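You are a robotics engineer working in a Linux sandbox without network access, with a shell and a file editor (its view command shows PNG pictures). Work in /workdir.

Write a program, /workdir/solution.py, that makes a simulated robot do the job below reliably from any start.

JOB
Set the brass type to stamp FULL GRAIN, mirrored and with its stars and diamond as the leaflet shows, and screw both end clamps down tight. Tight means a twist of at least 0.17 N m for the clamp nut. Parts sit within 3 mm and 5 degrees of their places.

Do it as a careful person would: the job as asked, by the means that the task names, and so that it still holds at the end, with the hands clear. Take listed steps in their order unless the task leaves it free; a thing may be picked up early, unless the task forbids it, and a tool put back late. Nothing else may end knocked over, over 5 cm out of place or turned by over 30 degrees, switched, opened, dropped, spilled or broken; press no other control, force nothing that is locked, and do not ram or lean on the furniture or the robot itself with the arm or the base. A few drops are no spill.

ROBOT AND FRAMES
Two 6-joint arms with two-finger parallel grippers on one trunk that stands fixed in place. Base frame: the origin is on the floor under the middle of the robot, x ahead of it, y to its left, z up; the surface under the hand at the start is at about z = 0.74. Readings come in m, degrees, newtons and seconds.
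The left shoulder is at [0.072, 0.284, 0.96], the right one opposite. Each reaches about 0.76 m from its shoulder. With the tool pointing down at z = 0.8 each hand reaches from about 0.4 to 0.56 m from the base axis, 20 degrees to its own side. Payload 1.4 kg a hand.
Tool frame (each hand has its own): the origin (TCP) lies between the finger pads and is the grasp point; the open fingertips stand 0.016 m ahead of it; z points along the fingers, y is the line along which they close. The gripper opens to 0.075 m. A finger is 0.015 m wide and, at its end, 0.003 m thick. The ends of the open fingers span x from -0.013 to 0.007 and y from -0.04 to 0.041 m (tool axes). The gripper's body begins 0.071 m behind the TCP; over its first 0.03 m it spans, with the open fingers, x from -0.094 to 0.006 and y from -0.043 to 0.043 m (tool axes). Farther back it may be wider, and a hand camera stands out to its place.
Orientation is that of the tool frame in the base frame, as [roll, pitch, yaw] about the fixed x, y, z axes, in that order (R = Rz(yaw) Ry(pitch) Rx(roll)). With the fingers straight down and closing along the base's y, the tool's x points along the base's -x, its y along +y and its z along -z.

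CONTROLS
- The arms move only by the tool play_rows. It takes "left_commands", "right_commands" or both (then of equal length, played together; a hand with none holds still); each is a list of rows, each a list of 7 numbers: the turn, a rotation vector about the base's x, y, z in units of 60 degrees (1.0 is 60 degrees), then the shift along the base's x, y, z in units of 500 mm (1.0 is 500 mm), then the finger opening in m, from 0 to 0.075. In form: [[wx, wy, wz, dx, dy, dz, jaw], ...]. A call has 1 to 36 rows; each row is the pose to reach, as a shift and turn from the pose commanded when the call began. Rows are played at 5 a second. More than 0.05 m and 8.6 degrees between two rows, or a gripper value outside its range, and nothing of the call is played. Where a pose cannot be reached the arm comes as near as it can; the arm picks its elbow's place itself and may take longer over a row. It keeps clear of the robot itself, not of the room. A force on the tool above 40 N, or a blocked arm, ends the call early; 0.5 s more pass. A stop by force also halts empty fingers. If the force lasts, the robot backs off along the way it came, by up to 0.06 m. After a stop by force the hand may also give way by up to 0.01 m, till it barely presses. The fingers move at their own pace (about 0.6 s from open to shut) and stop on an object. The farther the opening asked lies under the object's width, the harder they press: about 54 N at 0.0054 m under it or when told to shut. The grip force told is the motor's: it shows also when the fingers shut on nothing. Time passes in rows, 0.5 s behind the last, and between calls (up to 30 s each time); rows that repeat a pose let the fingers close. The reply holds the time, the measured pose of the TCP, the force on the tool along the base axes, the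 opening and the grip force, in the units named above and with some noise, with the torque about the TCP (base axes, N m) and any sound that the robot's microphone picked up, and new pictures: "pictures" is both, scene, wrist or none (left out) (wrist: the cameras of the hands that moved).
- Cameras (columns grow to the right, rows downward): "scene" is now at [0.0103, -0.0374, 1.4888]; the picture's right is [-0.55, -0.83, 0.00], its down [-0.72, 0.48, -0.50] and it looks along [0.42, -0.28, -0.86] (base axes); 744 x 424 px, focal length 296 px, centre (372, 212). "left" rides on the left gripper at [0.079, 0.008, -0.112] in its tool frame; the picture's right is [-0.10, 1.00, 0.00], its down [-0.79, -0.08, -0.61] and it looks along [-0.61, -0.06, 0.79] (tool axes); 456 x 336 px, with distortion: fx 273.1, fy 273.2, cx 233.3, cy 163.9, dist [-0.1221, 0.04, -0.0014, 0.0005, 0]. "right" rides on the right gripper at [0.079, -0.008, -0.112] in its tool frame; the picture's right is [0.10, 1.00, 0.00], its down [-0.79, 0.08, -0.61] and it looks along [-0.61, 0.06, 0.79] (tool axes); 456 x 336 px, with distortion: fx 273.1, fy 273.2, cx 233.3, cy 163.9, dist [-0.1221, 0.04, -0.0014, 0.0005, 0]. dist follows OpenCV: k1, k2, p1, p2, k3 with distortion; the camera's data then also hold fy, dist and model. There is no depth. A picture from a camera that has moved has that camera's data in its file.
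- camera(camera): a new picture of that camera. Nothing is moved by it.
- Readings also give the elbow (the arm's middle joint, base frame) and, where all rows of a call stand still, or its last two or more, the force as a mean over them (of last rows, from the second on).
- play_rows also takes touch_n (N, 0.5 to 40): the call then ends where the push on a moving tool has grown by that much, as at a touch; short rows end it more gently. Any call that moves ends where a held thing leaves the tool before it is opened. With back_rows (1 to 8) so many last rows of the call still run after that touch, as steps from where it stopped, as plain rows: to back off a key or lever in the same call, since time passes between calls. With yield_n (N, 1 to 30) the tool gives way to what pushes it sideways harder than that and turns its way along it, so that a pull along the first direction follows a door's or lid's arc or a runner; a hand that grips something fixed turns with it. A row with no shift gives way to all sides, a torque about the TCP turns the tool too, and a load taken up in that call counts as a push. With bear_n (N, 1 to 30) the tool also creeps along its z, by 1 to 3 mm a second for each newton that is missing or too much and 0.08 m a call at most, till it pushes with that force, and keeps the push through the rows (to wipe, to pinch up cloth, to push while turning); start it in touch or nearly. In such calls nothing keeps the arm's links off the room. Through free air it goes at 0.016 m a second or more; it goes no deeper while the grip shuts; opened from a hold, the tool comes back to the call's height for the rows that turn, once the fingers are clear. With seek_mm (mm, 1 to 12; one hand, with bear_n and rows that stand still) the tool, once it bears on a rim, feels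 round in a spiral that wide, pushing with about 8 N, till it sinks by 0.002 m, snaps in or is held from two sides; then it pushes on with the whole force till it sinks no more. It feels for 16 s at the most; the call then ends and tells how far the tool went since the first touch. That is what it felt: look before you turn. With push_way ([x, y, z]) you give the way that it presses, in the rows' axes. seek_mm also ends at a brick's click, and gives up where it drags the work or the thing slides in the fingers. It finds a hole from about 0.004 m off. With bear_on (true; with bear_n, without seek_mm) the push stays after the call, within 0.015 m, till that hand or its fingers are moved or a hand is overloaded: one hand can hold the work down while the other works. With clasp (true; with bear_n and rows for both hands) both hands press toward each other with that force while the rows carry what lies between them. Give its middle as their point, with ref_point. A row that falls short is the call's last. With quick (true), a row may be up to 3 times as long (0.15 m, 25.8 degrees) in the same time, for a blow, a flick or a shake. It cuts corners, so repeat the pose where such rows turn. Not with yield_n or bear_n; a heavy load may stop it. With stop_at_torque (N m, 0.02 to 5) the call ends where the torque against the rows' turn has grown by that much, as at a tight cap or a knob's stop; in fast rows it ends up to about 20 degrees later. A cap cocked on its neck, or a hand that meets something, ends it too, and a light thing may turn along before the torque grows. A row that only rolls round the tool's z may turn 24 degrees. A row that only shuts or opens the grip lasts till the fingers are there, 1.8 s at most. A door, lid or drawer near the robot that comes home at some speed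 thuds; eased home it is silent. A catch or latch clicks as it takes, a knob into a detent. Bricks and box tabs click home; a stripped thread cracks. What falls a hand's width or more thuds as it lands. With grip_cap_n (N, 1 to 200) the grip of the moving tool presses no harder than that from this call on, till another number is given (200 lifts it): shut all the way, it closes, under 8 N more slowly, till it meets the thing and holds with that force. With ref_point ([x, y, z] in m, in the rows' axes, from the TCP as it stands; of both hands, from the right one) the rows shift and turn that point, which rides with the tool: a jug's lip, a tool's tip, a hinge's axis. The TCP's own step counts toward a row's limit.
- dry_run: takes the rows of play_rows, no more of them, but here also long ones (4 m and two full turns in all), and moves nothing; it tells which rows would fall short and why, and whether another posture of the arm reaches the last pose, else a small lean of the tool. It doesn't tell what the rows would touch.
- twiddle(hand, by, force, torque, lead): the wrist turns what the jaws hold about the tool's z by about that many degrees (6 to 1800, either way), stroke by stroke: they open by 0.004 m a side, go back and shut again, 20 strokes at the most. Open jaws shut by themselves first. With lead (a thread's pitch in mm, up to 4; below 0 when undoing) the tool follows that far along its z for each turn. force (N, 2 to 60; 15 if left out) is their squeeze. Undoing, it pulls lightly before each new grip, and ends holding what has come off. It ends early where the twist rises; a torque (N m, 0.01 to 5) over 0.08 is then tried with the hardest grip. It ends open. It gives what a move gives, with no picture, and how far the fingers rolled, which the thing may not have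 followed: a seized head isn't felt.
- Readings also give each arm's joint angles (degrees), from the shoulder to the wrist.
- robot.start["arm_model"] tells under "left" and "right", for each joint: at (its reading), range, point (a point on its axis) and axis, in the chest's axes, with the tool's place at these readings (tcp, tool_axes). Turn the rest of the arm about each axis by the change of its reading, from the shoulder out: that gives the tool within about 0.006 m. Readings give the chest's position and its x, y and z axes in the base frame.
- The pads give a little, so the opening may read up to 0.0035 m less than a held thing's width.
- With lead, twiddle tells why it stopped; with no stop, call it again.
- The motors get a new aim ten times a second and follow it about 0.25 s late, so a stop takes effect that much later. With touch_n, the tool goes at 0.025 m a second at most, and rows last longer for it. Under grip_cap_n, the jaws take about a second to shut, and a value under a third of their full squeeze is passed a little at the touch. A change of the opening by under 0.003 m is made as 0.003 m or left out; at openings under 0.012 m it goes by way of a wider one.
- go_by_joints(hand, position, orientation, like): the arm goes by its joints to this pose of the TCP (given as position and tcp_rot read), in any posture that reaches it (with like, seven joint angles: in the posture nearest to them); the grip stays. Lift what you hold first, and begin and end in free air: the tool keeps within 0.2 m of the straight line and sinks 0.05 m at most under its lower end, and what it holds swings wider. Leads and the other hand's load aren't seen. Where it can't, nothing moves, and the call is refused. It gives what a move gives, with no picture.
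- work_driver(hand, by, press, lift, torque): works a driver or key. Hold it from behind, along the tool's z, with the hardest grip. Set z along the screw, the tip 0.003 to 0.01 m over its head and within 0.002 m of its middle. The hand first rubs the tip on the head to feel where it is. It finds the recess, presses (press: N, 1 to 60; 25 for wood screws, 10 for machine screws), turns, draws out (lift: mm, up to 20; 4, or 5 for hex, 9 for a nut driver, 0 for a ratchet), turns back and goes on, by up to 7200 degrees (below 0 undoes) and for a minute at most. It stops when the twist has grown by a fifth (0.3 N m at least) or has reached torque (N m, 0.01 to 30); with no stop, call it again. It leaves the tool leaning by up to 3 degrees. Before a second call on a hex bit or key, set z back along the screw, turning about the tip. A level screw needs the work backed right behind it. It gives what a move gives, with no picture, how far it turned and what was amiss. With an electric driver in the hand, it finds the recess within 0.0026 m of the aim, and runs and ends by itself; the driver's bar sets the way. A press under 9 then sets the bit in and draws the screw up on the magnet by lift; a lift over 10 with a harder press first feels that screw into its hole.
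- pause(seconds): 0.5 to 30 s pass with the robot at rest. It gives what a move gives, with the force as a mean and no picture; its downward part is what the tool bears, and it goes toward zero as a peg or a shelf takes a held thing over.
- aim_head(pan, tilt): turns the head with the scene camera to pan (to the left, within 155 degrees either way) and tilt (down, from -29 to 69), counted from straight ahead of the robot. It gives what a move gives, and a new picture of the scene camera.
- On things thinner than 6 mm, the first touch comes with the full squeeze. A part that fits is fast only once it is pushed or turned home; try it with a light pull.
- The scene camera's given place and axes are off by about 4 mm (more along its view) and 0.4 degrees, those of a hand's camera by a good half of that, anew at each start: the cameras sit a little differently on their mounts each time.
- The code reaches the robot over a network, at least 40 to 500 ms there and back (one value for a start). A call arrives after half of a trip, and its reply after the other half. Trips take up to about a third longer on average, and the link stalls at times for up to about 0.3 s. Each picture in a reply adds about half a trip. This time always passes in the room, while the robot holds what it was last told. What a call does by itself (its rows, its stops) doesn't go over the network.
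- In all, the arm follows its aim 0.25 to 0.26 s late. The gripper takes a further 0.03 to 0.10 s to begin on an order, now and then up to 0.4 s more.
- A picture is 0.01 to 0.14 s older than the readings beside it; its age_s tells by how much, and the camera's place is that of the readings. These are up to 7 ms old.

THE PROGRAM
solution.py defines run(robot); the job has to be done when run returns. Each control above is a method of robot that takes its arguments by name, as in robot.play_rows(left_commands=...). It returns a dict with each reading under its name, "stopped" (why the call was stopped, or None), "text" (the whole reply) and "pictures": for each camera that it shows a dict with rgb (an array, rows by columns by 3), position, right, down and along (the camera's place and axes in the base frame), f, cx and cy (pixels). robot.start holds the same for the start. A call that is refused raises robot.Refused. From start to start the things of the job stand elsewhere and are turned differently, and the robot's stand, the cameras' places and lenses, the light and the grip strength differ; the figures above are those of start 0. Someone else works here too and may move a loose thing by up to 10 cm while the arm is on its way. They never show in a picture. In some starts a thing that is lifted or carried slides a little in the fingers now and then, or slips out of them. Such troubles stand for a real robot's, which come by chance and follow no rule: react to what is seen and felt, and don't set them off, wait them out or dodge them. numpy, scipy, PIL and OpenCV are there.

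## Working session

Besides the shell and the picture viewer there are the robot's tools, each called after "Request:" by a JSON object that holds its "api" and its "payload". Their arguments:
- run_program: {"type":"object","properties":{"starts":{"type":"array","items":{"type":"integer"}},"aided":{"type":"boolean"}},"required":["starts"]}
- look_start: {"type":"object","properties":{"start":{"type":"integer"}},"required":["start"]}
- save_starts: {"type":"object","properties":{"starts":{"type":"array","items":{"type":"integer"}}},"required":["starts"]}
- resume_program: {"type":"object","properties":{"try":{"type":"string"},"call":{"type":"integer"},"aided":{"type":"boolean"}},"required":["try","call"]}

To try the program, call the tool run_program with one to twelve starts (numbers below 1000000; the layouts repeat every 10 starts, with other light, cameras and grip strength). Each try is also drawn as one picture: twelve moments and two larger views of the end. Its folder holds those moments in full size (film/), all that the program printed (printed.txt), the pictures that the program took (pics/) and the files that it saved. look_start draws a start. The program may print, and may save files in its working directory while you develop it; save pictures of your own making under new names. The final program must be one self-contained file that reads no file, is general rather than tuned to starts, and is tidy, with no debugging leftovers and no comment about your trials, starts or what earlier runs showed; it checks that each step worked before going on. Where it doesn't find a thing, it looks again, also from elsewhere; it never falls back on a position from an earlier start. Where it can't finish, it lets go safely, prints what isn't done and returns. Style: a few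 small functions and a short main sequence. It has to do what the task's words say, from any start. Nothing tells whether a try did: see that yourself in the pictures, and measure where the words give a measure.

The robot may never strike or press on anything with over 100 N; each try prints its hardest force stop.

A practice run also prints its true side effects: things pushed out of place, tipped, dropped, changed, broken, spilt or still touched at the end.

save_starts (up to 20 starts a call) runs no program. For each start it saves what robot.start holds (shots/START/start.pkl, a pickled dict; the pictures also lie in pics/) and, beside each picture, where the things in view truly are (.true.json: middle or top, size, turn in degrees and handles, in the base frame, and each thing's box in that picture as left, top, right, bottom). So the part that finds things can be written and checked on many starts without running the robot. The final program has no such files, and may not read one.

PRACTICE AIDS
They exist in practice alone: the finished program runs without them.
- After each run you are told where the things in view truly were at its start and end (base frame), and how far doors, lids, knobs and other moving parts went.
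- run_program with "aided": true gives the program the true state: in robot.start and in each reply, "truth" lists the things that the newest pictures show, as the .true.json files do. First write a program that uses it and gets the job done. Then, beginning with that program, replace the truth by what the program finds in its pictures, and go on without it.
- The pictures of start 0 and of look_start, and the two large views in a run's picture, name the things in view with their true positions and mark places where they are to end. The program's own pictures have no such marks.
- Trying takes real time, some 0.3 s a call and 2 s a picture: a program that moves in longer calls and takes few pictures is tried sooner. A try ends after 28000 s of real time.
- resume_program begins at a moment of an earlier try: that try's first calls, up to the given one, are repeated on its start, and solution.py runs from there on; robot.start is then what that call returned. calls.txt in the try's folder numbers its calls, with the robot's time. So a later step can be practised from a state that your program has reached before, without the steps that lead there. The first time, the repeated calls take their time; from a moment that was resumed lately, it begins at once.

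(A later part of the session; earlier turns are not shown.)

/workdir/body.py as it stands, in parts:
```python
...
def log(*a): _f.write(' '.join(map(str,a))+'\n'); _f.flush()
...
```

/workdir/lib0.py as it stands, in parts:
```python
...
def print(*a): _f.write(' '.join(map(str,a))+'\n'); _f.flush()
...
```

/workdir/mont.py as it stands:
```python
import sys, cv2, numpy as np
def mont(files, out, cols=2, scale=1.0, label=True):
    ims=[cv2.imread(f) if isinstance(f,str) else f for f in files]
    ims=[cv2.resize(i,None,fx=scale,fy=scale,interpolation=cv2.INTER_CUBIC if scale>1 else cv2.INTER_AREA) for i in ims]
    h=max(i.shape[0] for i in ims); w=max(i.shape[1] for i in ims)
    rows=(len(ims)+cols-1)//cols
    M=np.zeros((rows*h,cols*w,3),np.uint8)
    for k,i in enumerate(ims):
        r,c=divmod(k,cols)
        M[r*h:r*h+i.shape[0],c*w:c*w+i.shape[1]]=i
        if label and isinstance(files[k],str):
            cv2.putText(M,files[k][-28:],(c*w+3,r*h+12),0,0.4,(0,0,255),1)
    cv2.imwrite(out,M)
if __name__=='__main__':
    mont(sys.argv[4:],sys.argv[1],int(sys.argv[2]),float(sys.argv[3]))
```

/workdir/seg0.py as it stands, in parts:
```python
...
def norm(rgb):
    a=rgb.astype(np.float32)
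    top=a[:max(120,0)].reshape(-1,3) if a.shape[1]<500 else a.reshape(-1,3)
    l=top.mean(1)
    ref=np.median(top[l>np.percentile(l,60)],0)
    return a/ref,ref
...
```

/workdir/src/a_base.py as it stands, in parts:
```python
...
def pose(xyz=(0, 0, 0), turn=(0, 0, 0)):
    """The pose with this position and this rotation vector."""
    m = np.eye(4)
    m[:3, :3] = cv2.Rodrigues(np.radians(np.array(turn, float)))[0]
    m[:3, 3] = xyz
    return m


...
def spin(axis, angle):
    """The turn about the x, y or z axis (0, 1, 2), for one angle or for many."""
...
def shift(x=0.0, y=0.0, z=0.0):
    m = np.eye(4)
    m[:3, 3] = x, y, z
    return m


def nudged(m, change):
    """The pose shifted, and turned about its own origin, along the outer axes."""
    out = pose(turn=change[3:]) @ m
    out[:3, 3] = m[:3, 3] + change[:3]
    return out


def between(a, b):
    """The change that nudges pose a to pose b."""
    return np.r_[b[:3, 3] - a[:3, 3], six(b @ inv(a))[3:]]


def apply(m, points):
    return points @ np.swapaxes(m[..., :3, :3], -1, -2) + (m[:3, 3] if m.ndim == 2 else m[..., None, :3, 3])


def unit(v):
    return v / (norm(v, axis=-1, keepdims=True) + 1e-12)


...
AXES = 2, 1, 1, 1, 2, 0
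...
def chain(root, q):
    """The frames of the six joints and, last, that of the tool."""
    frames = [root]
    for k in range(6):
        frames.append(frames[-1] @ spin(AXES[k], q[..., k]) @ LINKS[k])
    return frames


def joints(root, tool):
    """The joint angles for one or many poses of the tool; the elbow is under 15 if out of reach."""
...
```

```bash
cd /workdir && cut -c1-420 runs/010_start5/out.txt
```

```text
plain [-1.2 -0.2 -1. ] [1.7 0.8 0.4] [-0.9  0.1 -1.7] [1.1 0.7 0.4] [ 0.5 -0.4  0.5] [-1.  -0.1 -0.3] rot [0.2 0.1 0.2] [-0.1  0.2 -0. ] cmd [-1.3 -1.1  1.4]
    down12 [-1.1  0.  -8.1  0.1 -0.2  0. ]
plain [-1.3  0.5 -1.9] [-0.7 -1.   0.3] [1.5 0.4 1.8] [0.7 0.5 1. ] [-0.7  0.2  0. ] [-0.7 -0.8 -1. ] rot [-0.2  0.5 -0.2] [-0.1  0.2 -0. ] cmd [ 0.7 -0.7 -1.2]
    down12 [  1.2   0.2 -10.3  -0.   -0.1  -0.1]
plain [ 1.  -0.6  0.8] [-1.  -0.1 -2.3] [0.2 0.9 0. ] [ 0.2 -0.   0.4] [ 0.2 -0.   0.5] [-0.9 -0.2 -1. ] rot [0.4 0.3 0.3] [ 0.   0.1 -0.1] cmd [-0.4 -0.1  0.6]
    down12 [ 0.5 -0.5 -9.5  0.1 -0.2 -0.2]
plain [-0.5  3.4 -0.1] [-0.5 -0.2 -0.6] [-1.  -0.7 -0.6] [ 0.8 -0.8  0.6] [ 0.6 -1.   0.3] [-0.6 -0.6 -0.6] rot [-0.   0.2  0.4] [ 0.1 -0.1  0.2] cmd [ 0.6 -0.7  0.4]
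    down12 [ 0.3  1.1 -9.  -0.2 -0.2  0.1]
plain [-1.6  0.1 -0.5] [ 1.2  0.9 -0.3] [ 0.4 -0.2 -0.6] [ 0.5 -0.8  0. ] [-0.  -0.3  0.9] [-0.4 -0.   0.8] rot [-0.   0.1  0. ] [-0.   0.1  0. ] cmd [-0.4  0.3  0.5]
    down12 [ -1.2   0.6 -11.3  -0.2   0.3   0.1]
plain [-1.3 -1.4  0.2] [-0.7 -0.3 -0.7] [0.3 0.7 0.1] [1.1 0.8 0.4] [2.1 1.7 1.2] [0.3 0.6 0. ] rot [-0.6  0.6 -0.2] [ 0.1  0.1 -0.3] cmd [-1.3 -1.5 -1.2]
    down12 [ -3.5  -1.3 -13.   -0.2   0.5   0.1]
dither [-3.5  1.2 -0.7] [1.4 0.5 0.8] [-2.  -0.2 -0.5] [-1.3 -0.  -0.3] [2.1 0.1 0.9] [ 0.1 -0.5 -0.6] rot [-0.5  0.5 -0.1] [ 0.1  0.2 -0.1] cmd [-0.1 -0.3 -0.9]
    down12 [ -0.2  -0.2 -11.2  -0.1   0.2  -0. ]
dither [-0.1  2.1  0. ] [-0.2  0.   0.6] [0.2 0.  0.3] [-1.4  0.5 -1.8] [0.8 1.2 0.9] [-0.7 -2.6  0.3] rot [0.2 0.5 0.3] [-0.1 -0.   0.1] cmd [ 0.7 -1.8  0. ]
    down12 [  1.4   0.8 -11.1   0.1   0.    0. ]
dither [-1.2 -0.1  0. ] [-0.  -0.3  0. ] [-1.1  0.1 -0.1] [-0.  -0.7 -1.1] [1.7 1.1 1.3] [-1.9  0.5  0.8] rot [0.1 0.1 0.1] [-0.4  0.1  0. ] cmd [-0.6 -0.2 -0.1]
    down12 [  0.3  -1.3 -11.1  -0.1  -0.    0. ]
dither [-2.1  0.3  0. ] [-1.  -0.4  0.2] [ 0.7  0.6 -0.6] [-1.4  0.8 -0.1] [1.1 0.1 0.1] [-0.3 -0.9 -0.4] rot [-0.   0.6  0.3] [-0.2  0.1  0. ] cmd [ 0.7 -1.   0.4]
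    down12 [-0.1  0.3 -8.2 -0.   0.   0.1]
dither [0.5 1.7 1.9] [-2.6  0.2 -1.2] [ 0.4 -0.6  0.1] [1.9 1.2 1. ] [-2.1 -0.5 -0.9] [ 2.6 -0.9  2.4] rot [-0.1 -0.1  0.3] [ 0.1 -0.3  0.2] cmd [ 2.2 -0.5  1. ]
    down12 [  0.   -0.2 -12.1  -0.2   0.3  -0.1]
dither [-1.4 -1.1  0.5] [1.6 1.3 0.7] [-3.1 -0.1 -0.4] [ 0.6 -0.9 -1.6] [0.3 0.6 0.9] [ 0.7 -0.8  1.3] rot [-0.2  0.2 -0.2] [ 0.   0.1 -0.3] cmd [ 0.5 -0.7  0.4]
    down12 [ -0.6   0.6 -10.9  -0.1   0.1   0. ]
same [-1.1  1.4 -0.8] [-1.2  1.4 -0.8] [-1.4  0.1 -0.3] [-0.7 -0.4 -0.4] [-0.5 -0.6 -0.4] [0.5 0.4 0.6] rot [0.2 0.6 0.3] [ 0.2 -0.2  0. ] cmd [ 2.2 -0.4  1.1]
    down12 [-0.1 -0.5 -9.8  0.1 -0.1 -0. ]
same [-3.4  1.2  2.1] [-3.4  1.3  2.2] [-1.8  0.4  0.3] [-0.2 -0.1 -0.4] [ 1.2  0.  -0.4] [ 0.7 -0.4 -1.1] rot [0.2 0.  0.3] [-0.1 -0.1 -0.1] cmd [ 2.4 -1.  -1. ]
    down12 [  0.7  -0.1 -10.6  -0.1   0.1  -0.1]
same [ 0.5 -0.4  2.9] [ 0.5 -0.3  2.9] [-0.1 -0.5  1.4] [ 0.5  0.5 -0.5] [ 0.4  0.5 -0.5] [-1.9 -0.4 -2.7] rot [ 0.5 -0.3  0.2] [-0.3  0.5  0.2] cmd [-0.7 -0.2 -2. ]
    down12 [ 1.1  0.5 -8.7  0.1 -0.3 -0.1]
same [-0.2 -0.5  0.6] [ 0.2 -0.5  1. ] [-1.  -0.2 -1. ] [-0.9 -0.2 -1. ] [ 0.4 -0.6 -0.2] [ 0.7 -0.2  0.1] rot [-0.4 -0.1 -0.2] [ 0.1 -0.2 -0.1] cmd [0.7 0.9 0.7]
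    down12 [ -0.3   1.2 -10.3  -0.    0.1   0.1]
same [-0.6 -0.2  0.4] [-0.4 -0.5  0.4] [-0.3  0.2 -1.1] [-0.6 -0.2 -0.9] [-0.6 -0.2 -0.9] [1.5 1.1 1.5] rot [-0.2  0.2 -0.1] [ 0.2 -0.3 -0. ] cmd [1.3 0.4 1.5]
    down12 [ -1.1  -1.7 -11.2  -0.1   0.2  -0. ]
same [-2.6  0.6 -1. ] [-2.7  0.5 -1.1] [-0.5  0.4  0.1] [1.4 0.8 1.1] [ 0.6 -1.2  0.2] [-0.5 -0.7 -0.1] rot [-0.3  0.3 -0.3] [-0.2 -0.   0.1] cmd [ 0.7 -0.4 -0.2]
    down12 [ 0.4 -0.2 -9.8  0.2  0.  -0.1]
cmd z 773.0 read [ 299.4 -200.4  772.9] F [-0.8 -1.   1.2]
cmd z 771.0 read [ 299.6 -200.1  771.7] F [ 0.5 -0.7  0.9]
cmd z 769.0 read [ 299.3 -200.   769.6] F [-1.1 -0.4  0. ]
cmd z 767.0 read [ 299.  -199.6  767.3] F [-1.3 -1.4  1.2]
cmd z 765.0 read [ 299.4 -199.4  765.5] F [-1.  -1.2  0.4]
cmd z 763.0 read [ 299.5 -199.2  764.4] F [-1.1 -1.   1. ]
cmd z 761.0 read [ 300.6 -199.4  762.1] F [ 0.4 -0.6 -0.3]
cmd z 759.0 read [ 298.7 -199.3  759.7] F [ 0.2 -0.1  0.1]
cmd z 757.0 read [ 298.3 -199.2  758.7] F [0.5 0.6 0.7]
cmd z 755.0 read [ 298.5 -198.9  756.7] F [ 0.1 -0.3  2.4]
cmd z 753.0 read [ 299.  -199.2  754.8] F [ 0.1 -0.4  2.9]
cmd z 751.0 read [ 298.7 -198.8  754.3] F [-0.7  0.1  8.7]
cmd z 749.0 read [ 298.7 -198.8  753.9] F [ 0.2  0.3 14.9]
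cmd z 747.0 read [ 298.5 -199.6  753.5] F [ 0.8  0.8 23.1]
cmd z 745.0 read [ 297.3 -199.9  752.7] F [ 0.9  1.3 26.5]
cmd z 743.0 read [ 295.1 -201.   751.2] F [ 0.4  1.8 30.4]
STOP stopped in row 7 (right hand): the force on the tool changed by as much as was asked; the commanded pose now lies on the row's line, as far along as the tool got
touch 2 [ 298.3 -200.   756.5] [ 0.9  0.7 -1.5] 227.5
STOP stopped in row 8 (right hand): the force on the tool changed by as much as was asked; the commanded pose now lies on the row's line, as far along as the tool got
touch 4 [ 301.4 -199.2  755.1] [2.4 1.7 3.8] 230.5
STOP stopped in row 7 (right hand): the force on the tool changed by as much as was asked; the commanded pose now lies on the row's line, as far along as the tool got
touch 8 [ 300.6 -199.8  754.8] [2.4 0.8 3.1] 233.5
time: 234.5
left_position: [0.2687, 0.4207, 0.9497]
left_tcp_rot: [-180.0, -0.1, 179.8]
left_contact_force: [0.2, 0.3, 0.9]
left_ft_torque: [-0.02, 0.0, -0.02]
left_opening: 0.075
left_grasp_force: 0.0
left_joint angles: [-25.5, 2.3, 0.0, 109.2, 68.7, 90.0, -25.7]
left_elbow: [0.088, 0.3129, 1.2241]
right_position: [0.2995, -0.2009, 0.7736]
right_tcp_rot: [180.0, 0.1, -150.0]
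right_contact_force: [0.1, 0.2, -1.3]
right_ft_torque: [0.0, -0.02, -0.01]
right_opening: 0.0
right_grasp_force: 40.5
right_joint angles: [23.5, 25.0, 0.0, 126.0, 28.9, 89.9, -6.5]
right_elbow: [0.181, -0.2469, 1.1988]
right joints allow a turn about the tool's z of: [130.0, -110.0]
chest position: [0.0001, 0.0001, 0.9599]
chest axes: [[1.0, 0.0, 0.0], [0.0, 1.0, 0.0], [0.0, 0.0, 1.0]]
head pan, tilt: [-1.1, 58.9]
bear [ 298.6 -200.6  754.9] [ 0.9 -0.1  5.1]
time: 238.2
left_position: [0.2687, 0.4207, 0.9497]
left_tcp_rot: [-180.0, -0.1, 179.8]
left_contact_force: [-0.1, -0.5, -0.1]
left_mean force: [0.04, -0.08, -0.13]
left_ft_torque: [0.02, 0.02, 0.01]
left_opening: 0.075
left_grasp_force: 0.0
left_joint angles: [-25.5, 2.3, 0.0, 109.2, 68.7, 90.0, -25.7]
left_elbow: [0.088, 0.3129, 1.2241]
right_position: [0.2986, -0.2006, 0.7549]
right_tcp_rot: [-180.0, 0.0, -149.9]
right_contact_force: [0.9, -0.1, 5.1]
right_mean force: [0.04, -0.2, 2.29]
right_ft_torque: [0.01, -0.01, 0.01]
right_opening: 0.0
right_grasp_force: 40.7
right_joint angles: [23.7, 28.3, 0.0, 126.9, 24.8, 90.0, -6.4]
right_elbow: [0.193, -0.2421, 1.1921]
right joints allow a turn about the tool's z of: [130.0, -110.0]
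chest position: [0.0001, 0.0001, 0.9599]
chest axes: [[1.0, 0.0, 0.0], [0.0, 1.0, 0.0], [0.0, 0.0, 1.0]]
head pan, tilt: [-1.1, 58.9]
```

View /workdir/v/a.png

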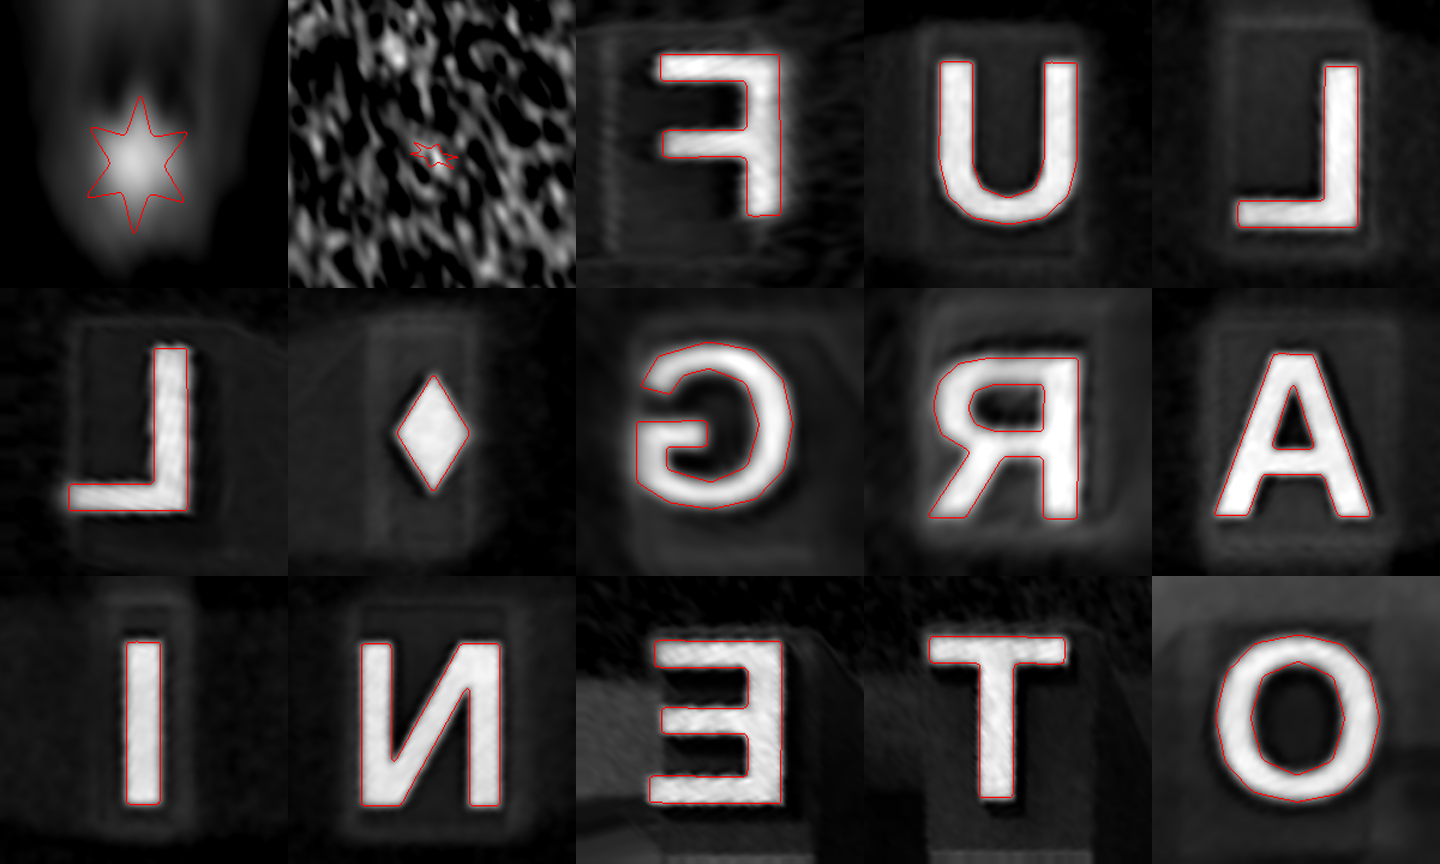

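```bash
cd /workdir && cat > src/b_shapes.py <<'E'
# ---------------------------------------------------------------- shapes

TABLE, DARK, STEEL, BRASS, GLYPH, CAP, UNKNOWN = range(7)
CONTRAST = np.zeros((7, 7, 3), np.float32)  # colour weights that rise by about 1 from one stuff to the other
for (_a, _b), _w in {(BRASS, TABLE): (0, 0, 1), (BRASS, STEEL): (0, 0, 1.6), (BRASS, DARK): (-5, 0, 5),
                     (BRASS, GLYPH): (0, 2, -1.4), (DARK, TABLE): (.4, .4, .4), (DARK, STEEL): (.6, .6, .6),
                     (DARK, CAP): (.4, .4, .4), (TABLE, CAP): (-1.5, 0, 2)}.items():
    CONTRAST[_a, _b], CONTRAST[_b, _a] = _w, np.negative(_w)


def prism(outline, low, high):
    return np.array([(x, y, z) for z in (low, high) for x, y in outline], float)


def box(xs, ys, zs):
    return np.array(list(itertools.product(xs, ys, zs)), float)


def ring(x, y, radius, corners=16):
    a = np.arange(corners) * 2 * np.pi / corners
    return np.c_[x + radius * np.cos(a), y + radius * np.sin(a)]


class Shape:
    """Convex solids (corners, stuff), and outlines on their tops (outline, height, stuff inside, outside)."""

    def __init__(self, solids, marks=(), step=2.0):
        self.solids = [corners for corners, _ in solids]
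        self.stuff = np.array([stuff for _, stuff in solids])
        self.corners = np.vstack(self.solids)
        self.middle = (self.corners.min(0) + self.corners.max(0)) / 2
        self.radius = norm(self.corners - self.middle, axis=1).max()
        hulls = [ConvexHull(corners) for corners in self.solids]
        faces = [np.unique(hull.equations.round(5), axis=0) for hull in hulls]
        self.planes = np.array([np.resize(f, (max(map(len, faces)), 4)) for f in faces])
        lines = [(*line, k, self.stuff[k], -1) for k, hull in enumerate(hulls) for line in self.creases(hull)]
        for outline, z, inner, outer in marks:
            way = np.sign(cv2.contourArea(np.float32(outline), True))
            corners = np.c_[outline, np.full(len(outline), z)]
            for a, b in zip(corners, np.roll(corners, -1, 0)):
                out = unit(np.cross(b - a, (0, 0, way)))
                lines.append((a, b, out * 1e-6 + (0, 0, 1), out * 1e-6 - (0, 0, 1), -1, inner, outer))
        samples = [(a + (b - a) * (k + .5) / n, unit(b - a), *rest) for a, b, *rest in lines
                   for n in [max(1, int(norm(b - a) / step))] for k in range(n)]
        self.at, self.along, self.face1, self.face2, self.owner, self.inner, self.outer = map(np.array, zip(*samples))

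    @staticmethod
    def creases(hull):
        for k, (facet, others) in enumerate(zip(hull.simplices, hull.neighbors)):
            for opposite, other in enumerate(others):
                one, two = hull.equations[[k, other], :3]
                if other > k and one @ two < 0.999:
                    yield *hull.points[np.delete(facet, opposite)], one, two

    def hits(self, eye, rays):
        """For each ray and solid, at how many ray lengths the ray enters it."""
        slope = (rays @ self.planes[..., :3].reshape(-1, 3).T).reshape(len(rays), *self.planes.shape[:2])
        steps = -(self.planes[..., :3] @ eye + self.planes[..., 3]) / (slope + 1e-12)
        enter, leave = np.where(slope < 0, steps, -np.inf).max(2), np.where(slope < 0, np.inf, steps).min(2)
        return np.where((enter < leave) & (enter > 0), enter, np.inf)

    def distance(self, points):
        """About how far the points lie outside the shape."""
        return (points @ self.planes[..., :3].reshape(-1, 3).T + self.planes[..., 3].ravel()).reshape(
            len(points), *self.planes.shape[:2]).max(2).min(1)


# Width of each type, and its sign as it prints (outlines in 0.096 mm, holes after a bar).
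TYPES = {
    'star': (12, '0,54 12,21 47,27 24,0 47,-27 12,-21 0,-54 -12,-21 -47,-27 -24,0 -47,27 -12,21'),
    'diamond': (9, '0,52 33,0 0,-52 -33,0'),
    'F': (13, '-52,-70 -52,70 52,70 52,47 -23,47 -23,4 50,4 50,-19 -23,-19 -23,-70'),
    'U': (14, '-61,70 -32,70 -32,-16 -24,-40 0,-49 24,-40 32,-16 32,70 61,70 61,-17 53,-47 32,-66 0,-72 '
              '-32,-66 -53,-47 -61,-17'),
    'L': (13, '-52,70 -23,70 -23,-47 52,-47 52,-70 -52,-70'),
    'G': (15, '64,34 48,60 4,72 -35,64 -60,39 -68,0 -60,-39 -35,-64 4,-72 40,-66 68,-48 68,4 6,4 6,-18 42,-18 '
              '42,-37 4,-49 -28,-36 -39,0 -28,36 4,49 27,43 38,27'),
    'R': (16, '-64,-70 -64,70 10,70 37,65 54,49 59,27 52,3 27,-12 64,-70 31,-70 -1,-16 -35,-16 -35,-70|'
              '-35,6 7,6 24,12 29,26 24,41 6,47 -35,47'),
    'A': (16, '-68,-70 -17,70 17,70 68,-70 39,-70 26,-34 -26,-34 -39,-70|-19,-12 0,48 19,-12'),
    'I': (8, '-15,-70 -15,70 15,70 15,-70'),
    'N': (14, '-60,-70 -60,70 -26,70 34,-38 34,70 60,70 60,-70 26,-70 -34,38 -34,-70'),
    'E': (14, '-57,-70 -57,70 53,70 53,47 -28,47 -28,12 47,12 47,-10 -28,-10 -28,-47 57,-47 57,-70'),
    'T': (15, '-60,70 60,70 60,47 15,47 15,-70 -15,-70 -15,47 -60,47'),
    'O': (16, '0,72 37,64 61,39 70,0 61,-39 37,-64 0,-72 -37,-64 -61,-39 -70,0 -61,39 -37,64|'
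              '0,49 30,36 40,0 30,-36 0,-49 -30,-36 -40,0 -30,36')}
TEXT = ['star', *'FULL', 'diamond', *'GRAIN', 'star']
TYPE_HEIGHT, SHOULDER = 23.0, 22.0
BASE_TOP, FLOOR, WALL_TOP, CHANNEL_END, STUD, STUD_TOP = 12.0, 32.0, 42.0, 79.0, 118.0, 32.0
FOOT, HOLE = 4.0, 14.0
PAD_FRONT, PAD_BACK, TIP = 7.0, -3.5, 16.0


def glyph(name):
    """The mirrored outlines of a sign, as seen on its type from above."""
    return [np.array([p.split(',') for p in loop.split()], float) * (-.096, .096) for loop in TYPES[name][1].split('|')]


def type_shape(name):
    half = TYPES[name][0] / 2
    return Shape([(box((-half, half), (-10, 10), (0, SHOULDER)), BRASS)],
                 [(loop, TYPE_HEIGHT, *((BRASS, GLYPH) if k else (GLYPH, BRASS))) for k, loop in enumerate(glyph(name))])


def holder_shape():
    ends = -CHANNEL_END, CHANNEL_END
    solids = [(box((-137.7, 137.7), (-29.7, 29.7), (0, BASE_TOP)), DARK), (box(ends, (-16.4, 16.4), (BASE_TOP, FLOOR)), STEEL)]
    for s in (-1, 1):
        solids += [(box(ends, (s * 11, s * 16.4), (FLOOR, WALL_TOP)), STEEL),
                   (prism(ring(s * STUD, 0, 3, 10), BASE_TOP, STUD_TOP), STEEL)]
    return Shape(solids, [(ring(x, y, 3.5, 8), BASE_TOP + 1, STEEL, DARK) for x in (-68, 68) for y in (-24, 24)], step=3)


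def finger_solids(side, opening):
    """A finger in the tool frame: its pointed end and its thick root."""
    levels = [(TIP, PAD_BACK, 2.5), (-5, -24.5, 8.5), (-44, -80, 30)]
    rings = [box((PAD_FRONT, back), (side * opening / 2, side * (opening / 2 + thick)), (z,)) for z, back, thick in levels]
    return [np.vstack(rings[:2]), np.vstack(rings[1:])]


SHAPES = {name: type_shape(name) for name in TYPES}
SHAPES['holder'] = holder_shape()
SHAPES['clamp'] = Shape([(box((-25, 25), (-11, 11), (0, FOOT)), DARK), (box((-25, -21), (-11, 11), (FOOT, 34)), DARK)])
SHAPES['nut'] = Shape([(prism(ring(0, 0, 12.2), 10, 22), STEEL), (prism(ring(0, 0, 6), 0, 10), STEEL)],
                      [(ring(0, 0, 3.3, 12), 22, DARK, CAP), (ring(0, 0, 11.8), 22, CAP, TABLE)])

E
cat > src/c_see.py <<'E'
# ---------------------------------------------------------------- estimation

class Belief:
    """Mean and covariance of everything that is estimated."""

    def __init__(self):
        self.x, self.cov = np.zeros(0), np.zeros((0, 0))

    def add(self, sigma, mean=0.0):
        known = len(self.x)
        self.x = np.r_[self.x, np.zeros(len(sigma)) + mean]
        self.cov = np.pad(self.cov, (0, len(sigma)))
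        self.cov[known:, known:] = np.diag(np.square(sigma))
        return np.arange(known, len(self.x))

    def forget(self, slots, keep, sigma):
        self.x[slots] *= keep
        self.cov[slots] *= keep
        self.cov[:, slots] *= keep
        self.cov[slots, slots] += (1 - keep ** 2) * np.square(sigma)

    def spread(self, function, slots):
        """For a pose that depends on these slots: its covariance, and the filter's gain for it."""
        centre = function(self.x)
        steps = np.eye(len(self.x))[slots] * 0.01
        slope = np.array([between(centre, function(self.x + step)) for step in steps]).T * 100
        cross = self.cov[:, slots] @ slope.T
        own = slope @ cross[slots] + np.diag(np.square([.08, .08, .2, .1, .1, .1]))
        return own, cross @ inv(own)


class Thing:
    """A thing that lies in the base frame, or rides in the tool frame of the arm that holds it."""

    def __init__(self, belief, name, place, sigma, shape=None):
        self.belief, self.name, self.shape = belief, name, shape or SHAPES[name]
        self.put(place, sigma)

    def put(self, place, sigma, arm=None):
        self.guess, self.slots, self.arm = place, self.belief.add(sigma), arm

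    def at(self, x=None):
        return nudged(self.guess, (self.belief.x if x is None else x)[self.slots])


# ---------------------------------------------------------------- pictures

def sample(image, pixels):
    flat = np.float32(pixels).reshape(len(pixels), -1, 2)
    found = cv2.remap(image, flat, None, cv2.INTER_CUBIC, borderMode=cv2.BORDER_REPLICATE)
    return found.reshape(pixels.shape[:-1] + image.shape[2:])


class View:
    """A picture, in linear colours in which the table is white, with the pose of its camera."""

    def __init__(self, picture, eye, slots, arm=None):
        self.eye, self.slots, self.arm = eye, slots, arm
        self.focal = np.array([picture['f'], picture.get('fy', picture['f'])])
        self.centre, self.lens = np.array([picture['cx'], picture['cy']]), np.array(picture.get('dist', [0.0] * 5))
        self.colour = (np.float32(picture['rgb']) / 255) ** 2.2
        self.free = np.zeros(self.colour.shape[:2], np.uint8)
        self.free[4:-4, 4:-4] = 1

    def balance(self, pixels):
        """Scales the colours by those of the table, which most of these pixels show."""
        colours = sample(self.colour, pixels[self.shows(pixels)])
        light = colours.sum(1)
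        self.colour /= np.median(colours[light >= np.percentile(light, 50)], 0)

    def pixels(self, points):
        """Where points of the camera's frame show."""
        x, y = np.moveaxis(points[..., :2] / np.maximum(points[..., 2:], 1), -1, 0)
        k1, k2, p1, p2, _ = self.lens
        r2 = np.minimum(x * x + y * y, 2)
        gain = 1 + k1 * r2 + k2 * r2 * r2
        bent = x * gain + 2 * p1 * x * y + p2 * (r2 + 2 * x * x), y * gain + p1 * (r2 + 2 * y * y) + 2 * p2 * x * y
        return np.stack(bent, -1) * self.focal + self.centre

    def rays(self, pixels):
        flat = cv2.undistortPoints(((pixels - self.centre) / self.focal).reshape(-1, 1, 2), np.eye(3), self.lens)
        return np.c_[flat[:, 0], np.ones(len(flat))]

    def shows(self, pixels):
        u, v = np.moveaxis(np.clip(pixels, 0, np.array(self.free.shape[::-1]) - 1).round().astype(int), -1, 0)
        return self.free[v, u] > 0

    def relative(self, thing, x):
        """The pose of a thing in the camera's frame."""
        return inv(self.arm.mount(x) if thing.arm else self.eye(x)) @ thing.at(x)


def cast(bodies, rays):
    """Depth and stuff of the first of the bodies (shape, pose) that each ray of the camera meets."""
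    depth, stuff = np.full(len(rays), np.inf), np.full(len(rays), TABLE)
    for shape, place in bodies:
        near = np.flatnonzero(norm(np.cross(unit(rays), apply(place, shape.middle)), axis=1) < shape.radius)
        hits = shape.hits(inv(place)[:3, 3], rays[near] @ place[:3, :3])
        first = hits.min(1) < depth[near]
        depth[near[first]], stuff[near[first]] = hits.min(1)[first], shape.stuff[hits.argmin(1)[first]]
    return depth, stuff


def edges(view, shape, place, others):
    """The edges of a shape that show well: pixels, normals, colour weights and how they move with the pose."""
    turn, points = place[:3, :3].T, apply(place, shape.at)
    rim = ((shape.face1 @ turn) * points).sum(1) * ((shape.face2 @ turn) * points).sum(1) < 0
    k = np.flatnonzero(rim & view.shows(view.pixels(points)) & (points[:, 2] > 30))
    points, out = points[k], unit(np.cross(shape.along[k] @ turn, points[k]))
    out *= np.sign((out * ((shape.face1[k] + shape.face2[k]) @ turn)).sum(1, keepdims=True))
    own = shape.hits(inv(place)[:3, 3], points @ turn.T)
    own[shape.owner[k, None] == np.arange(own.shape[1])] = np.inf
    clear = np.minimum(own.min(1), cast(others, points)[0]) > 1 - 0.7 / points[:, 2]
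    depth, beyond = cast([(shape, place)] + others, points + out * points[:, 2:] * 2 / view.focal[0])
    weights = CONTRAST[shape.inner[k], np.where(shape.outer[k] < 0, beyond, shape.outer[k])]
    good = clear & (depth > 1 - 4 / points[:, 2]) & weights.any(1)
    points, out, k = points[good], out[good], k[good]
    pixels = view.pixels(points)
    normals = unit(view.pixels(points + shape.along[k] @ turn * .01) - pixels)[:, ::-1] * (1, -1)
    normals *= np.sign(((view.pixels(points + out * .01) - pixels) * normals).sum(1, keepdims=True))
    moves = [np.eye(3)[i] if i < 3 else np.cross(np.radians(np.eye(3)[i - 3]), points - place[:3, 3]) for i in range(6)]
    return pixels, normals, weights[good], np.stack([view.pixels(points + m * .01) - pixels for m in moves], -1) * 100


def snap(view, pixels, normals, weights, reach):
    """How far along each normal the edge lies, and how strong it is."""
    steps = np.arange(-reach - 1, reach + 1.01, .5)
    line = pixels[:, None] + steps[:, None] * normals[:, None]
    aside = normals[:, None, ::-1] * (.6, -.6)
    profile = np.einsum('nsc,nc->ns', sample(view.colour, line + aside) + sample(view.colour, line - aside), weights)
    rise, steps = (profile[:, 4:] + profile[:, 3:-1] - profile[:, 1:-3] - profile[:, :-4]) / 6, steps[2:-2]
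    peaks = np.where((rise[:, 1:-1] >= rise[:, :-2]) & (rise[:, 1:-1] >= rise[:, 2:]), rise[:, 1:-1], 0)
    rows, k = np.arange(len(rise)), (peaks * np.exp(-.5 * (steps[1:-1] / reach) ** 2)).argmax(1)
    before, peak, after = (rise[rows, k + i] for i in range(3))
    return steps[k + 1] + np.clip((before - after) / np.minimum(before - 2 * peak + after, -1e-9), -1, 1) / 4, peaks[rows, k]


def rough_fit(view, found, prior):
    """The change of pose that puts the edges on contrast, by sampling ever more closely."""
    pixels, normals, weights, moves = (a[::max(1, len(a) // 120)] for a in found)
    mean, cov, chance = np.zeros(6), prior * 2, np.random.default_rng(0)
    for _ in range(9):
        width = np.sqrt(np.einsum('nik,kl,nil->n', moves, cov, moves).mean())
        if width < 1.5:
            break
        gap = np.clip(width / 3, 1.5, 6)
        soft = cv2.GaussianBlur(np.minimum(view.colour, 1.3), (0, 0), gap / 2)
        tries = chance.multivariate_normal(mean, cov, 500)
        spots = pixels + np.einsum('nik,mk->mni', moves, tries)
        rise = ((sample(soft, spots + gap * normals) - sample(soft, spots - gap * normals)) * weights).sum(2)
        score = np.where(view.shows(spots), np.tanh(rise * 3), .2).mean(1)
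        best = tries[np.argsort(-score + .004 * ((tries @ inv(prior)) * tries).sum(1))[:25]]
        mean, cov = best.mean(0), np.cov(best.T) + cov * .1
    return mean


def fit(view, shape, place, prior, others):
    """The change that fits a shape to the picture, its covariance and the share of edges that agree; None if hidden."""
    found = edges(view, shape, place, others)
    if len(found[0]) < 10:
        return None
    change, stiff = rough_fit(view, found, prior), np.pad(inv(prior), (0, 1))
    stiff[6, 6] = 0.3 ** -2  # The last unknown is how far light spills over dark edges.
    for reach in (4, 2.5, 2):
        pixels, normals, weights, moves = edges(view, shape, nudged(place, change), others)
        if len(pixels) < 10:
            return None
        offset, strength = snap(view, pixels, normals, weights, reach)
        slope = np.c_[np.einsum('nik,ni->nk', moves, normals), np.sign(weights.sum(1))]
        wanted, miss = offset + slope[:, :6] @ change, offset
        for scale in (reach / 2, reach / 3, reach / 4, reach / 4):
            trust = np.clip(strength / .05 - .5, 0, 1) / (1 + (miss / scale) ** 2) / (.12 * max(1, len(miss) / 30))
            cov = inv(stiff + (slope.T * trust) @ slope)
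            solved = cov @ (slope.T * trust) @ wanted
            miss = wanted - slope @ solved
        change = solved[:6]
    return change, cov[:6, :6], np.mean((strength > .04) & (abs(miss) < 1))

E
cat > src/d_arm.py <<'E'
# ---------------------------------------------------------------- arms

SLACK = [.5, .5, .4, .12, .12, .12]  # What the error model leaves over at one pose.


def read_pose(reply, side):
    m = shift(*np.multiply(reply[side + '_position'], 1000))
    m[:3, :3] = Rotation.from_euler('xyz', reply[side + '_tcp_rot'], degrees=True).as_matrix()
    return m


def camera_pose(picture):
    m = shift(*np.multiply(picture['position'], 1000))
    m[:3, :3] = Rotation.from_matrix(np.c_[picture['right'], picture['down'], picture['along']]).as_matrix()
    return m


class ArmModel:
    """Tells where an arm's tool and camera truly are, given what its motors read."""

    def __init__(self, belief, side):
        self.belief, self.side, sign = belief, side, 1 if side == 'left' else -1
        self.root = shift(60, 300 * sign, 960)
        self.nominal_mount = shift(79.5, 7.8 * sign, -111.7) @ spin(2, 90 + 5.6 * sign) @ spin(0, -37.7)
        self.root_slots = belief.add([6, 6, 6, .6, .6, .6], [0, 0, 0, 0, -.75, 0])
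        self.joint_slots = belief.add([2, 2, 2, 2.5, 3, 4])
        self.sag_slots = belief.add([.15, .2, .3, .5], [0, 0, .5, .8])
        self.tool_slots = belief.add([2, 2, 2, .4, .4, .4])
        self.mount_slots = belief.add([1.8, 1.8, 2.2, .25, .25, .25])
        self.slack_slots = belief.add(SLACK)
        self.slots = np.arange(self.root_slots[0], self.slack_slots[-1] + 1)

    def loads(self, q):
        """The torques of the arm's own weight on its four middle joints."""
        frames = chain(self.root, q)
        spots = [frame[:3, 3] for frame in frames]
        masses = [(1.3, (spots[1] + spots[2]) / 2), (1.0, (spots[2] + spots[3]) / 2), (.7, spots[4]),
                  (.8, apply(frames[6], np.array([-40, 0, -80.0])))]
        return np.array([sum(np.cross(at - spots[k], (0, 0, -.0098 * mass)) @ frames[k][:3, AXES[k]]
                             for mass, at in masses[k - 1:]) for k in range(1, 5)])

    def truth(self, reading):
        """The true pose of the tool at this reading, as a function of the estimates."""
        q = joints(self.root, reading)
        loads = self.loads(q)

        def tool(x):
            bent = q + x[self.joint_slots] + np.r_[0, x[self.sag_slots] * loads, 0]
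            end = chain(nudged(self.root, x[self.root_slots]), bent)[-1] @ nudged(np.eye(4), x[self.tool_slots])
            return nudged(end, x[self.slack_slots])
        return tool

    def reading_for(self, tool):
        """What the motors read when the tool truly is at this pose."""
        reading = tool
        for _ in range(4):
            reading = reading @ inv(self.truth(reading)(self.belief.x)) @ tool
        return reading

    def mount(self, x):
        return nudged(self.nominal_mount, x[self.mount_slots])

    def view(self, picture, opening):
        """The picture of the hand's camera, with the gripper masked out."""
        tool = self.truth(camera_pose(picture) @ inv(self.nominal_mount))
        view = View(picture, lambda x: tool(x) @ self.mount(x), self.slots, self)
        hidden = np.zeros_like(view.free)
        for solid in finger_solids(1, opening) + finger_solids(-1, opening):
            outline = cv2.convexHull(np.float32(view.pixels(apply(inv(self.mount(self.belief.x)), solid))))
            cv2.fillConvexPoly(hidden, outline.round().astype(np.int32), 1)
        hidden[240:] = 1
        view.free[cv2.dilate(hidden, np.ones((7, 7))) > 0] = 0
        return view

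E
cat > dev.py <<'E'
import pickle, cv2, numpy as np
np.set_printoptions(precision=2,suppress=True,linewidth=200)
def load(*names):
    import types,sys
    m=types.ModuleType('S'); sys.modules['S']=m
    for n in names: exec(compile(open(f'/workdir/src/{n}.py').read(),f'/workdir/src/{n}.py','exec'),m.__dict__)
    return m
def show(S,view,bodies,s=2,gain=.6,mask=True):
    im=np.clip(view.colour*gain,0,1)[...,::-1]**(1/2.2)
    im=cv2.resize((im*255).astype(np.uint8),None,fx=s,fy=s,interpolation=cv2.INTER_CUBIC)
    if mask:
        c,_=cv2.findContours(cv2.resize(view.free,None,fx=s,fy=s,interpolation=0),cv2.RETR_LIST,1); cv2.drawContours(im,c,-1,(0,200,0),1)
    for i,(sh,P) in enumerate(bodies):
        e=S.edges(view,sh,P,bodies[:i]+bodies[i+1:])
        for u in e[0]: cv2.circle(im,tuple(((u+.5)*s-.5).round().astype(int)),1 if s>2 else 0,(0,0,255),-1)
    return im
E
cat > t5.py <<'E'
from dev import *
from mont import mont
S=load('a_base','b_shapes','c_see','d_arm'); globals().update({k:v for k,v in vars(S).items() if k[0]!='_'})
out=[]; M=[]
for s in range(10):
    L=pickle.load(open(f'runs/008_start{s}/log.pkl','rb'))
    for h,k0 in(('right',2),('left',6)):
        b=Belief(); arm=ArmModel(b,h); qs=[]
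        for k in (0,0,1,2):
            r=L[k0+k]; op=r['state'][h+'_opening']*1000
            v=arm.view(r['pictures'][h],op); free=v.free.copy(); v.balance(np.mgrid[10:440:10,10:230:10].T.reshape(-1,2)*1.)
            v.free[:]=0; v.free[60:200,4:-4]=1
            sh=Shape([(finger_solids(sd,op)[0],DARK) for sd in(1,-1)]+[(finger_solids(sd,op)[1],UNKNOWN) for sd in(1,-1)],step=1)
            t=Thing(b,'f',np.eye(4),[0]*6,sh); t.arm=arm
            f=lambda x:v.relative(t,x); own,gain=b.spread(f,arm.mount_slots)
            ch,cov,q=fit(v,sh,f(b.x),own,[]); b.x+=gain@ch
            if len(qs): b.cov-=gain@(own-cov)@gain.T
            qs.append(q)
            if s in(3,5) and k!=1 and len(qs)>1: v.free=free|(v.free); im=show(S,v,[(sh,f(b.x))],3,1.5,0); v.free=free; im2=show(S,v,[],3,1.5); out.append(np.where((im2==(0,200,0)).all(2)[...,None],im2,im)[280:800,150:1250])
        print(s,h,np.round(qs,2),b.x[arm.mount_slots]); M.append(b.x[arm.mount_slots])
print(np.mean(M,0),np.std(M,0))
mont(out[:6],'v/a.png',2,.85)
E
python t5.py
```

```text
0 right [0.8  0.79 0.83 0.71] [-2.08 -1.58  2.25  0.09 -0.04 -0.01]
0 left [0.59 0.59 0.67 0.7 ] [-0.5  -2.33  1.6   0.27 -0.06 -0.18]
1 right [0.83 0.84 0.74 0.72] [ 2.29  2.92 -1.81 -0.24 -0.04  0.2 ]
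1 left [0.65 0.65 0.62 0.8 ] [ 0.44  0.96 -1.42 -0.2  -0.07  0.19]
2 right [0.82 0.83 0.84 0.72] [ 4.5   1.14 -1.23 -0.08  0.13  0.07]
2 left [0.7  0.71 0.73 0.81] [ 1.03  0.64 -1.19  0.03  0.14 -0.02]
3 right [0.76 0.75 0.79 0.74] [ 2.17 -1.21  0.07 -0.08  0.11  0.13]
3 left [0.64 0.64 0.75 0.79] [ 3.56  2.58 -1.02 -0.27  0.    0.09]
4 right [0.8  0.8  0.8  0.76] [ 1.9  -0.01 -0.16 -0.18  0.05  0.09]
4 left [0.8  0.79 0.81 0.8 ] [-1.71  0.28 -0.51 -0.11  0.01  0.08]
5 right [0.76 0.76 0.75 0.81] [ 2.59 -0.26 -3.12 -0.08  0.11  0.09]
5 left [0.71 0.71 0.72 0.82] [-1.65  0.3   1.2  -0.1  -0.02  0.05]
6 right [0.84 0.84 0.83 0.75] [ 0.56 -1.22  1.79  0.01  0.08 -0.1 ]
6 left [0.69 0.69 0.76 0.81] [ 0.76 -0.59 -1.19  0.11  0.05 -0.03]
7 right [0.82 0.83 0.74 0.74] [ 5.74  0.9  -6.25  0.13 -0.01 -0.23]
7 left [0.72 0.71 0.82 0.75] [ 1.07  0.78 -0.16 -0.07 -0.08 -0.11]
8 right [0.82 0.82 0.83 0.76] [-0.11  1.12  0.4  -0.18  0.11  0.03]
8 left [0.66 0.64 0.76 0.83] [ 2.2  -1.49 -0.12  0.23  0.11 -0.  ]
9 right [0.75 0.76 0.78 0.75] [ 1.4   0.55 -1.92 -0.11  0.17  0.06]
9 left [0.76 0.78 0.76 0.79] [-3.49 -2.04  7.84 -0.17  0.03  0.21]
[ 1.03  0.07 -0.25 -0.05  0.04  0.03] [2.21 1.39 2.61 0.15 0.07 0.12]
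```

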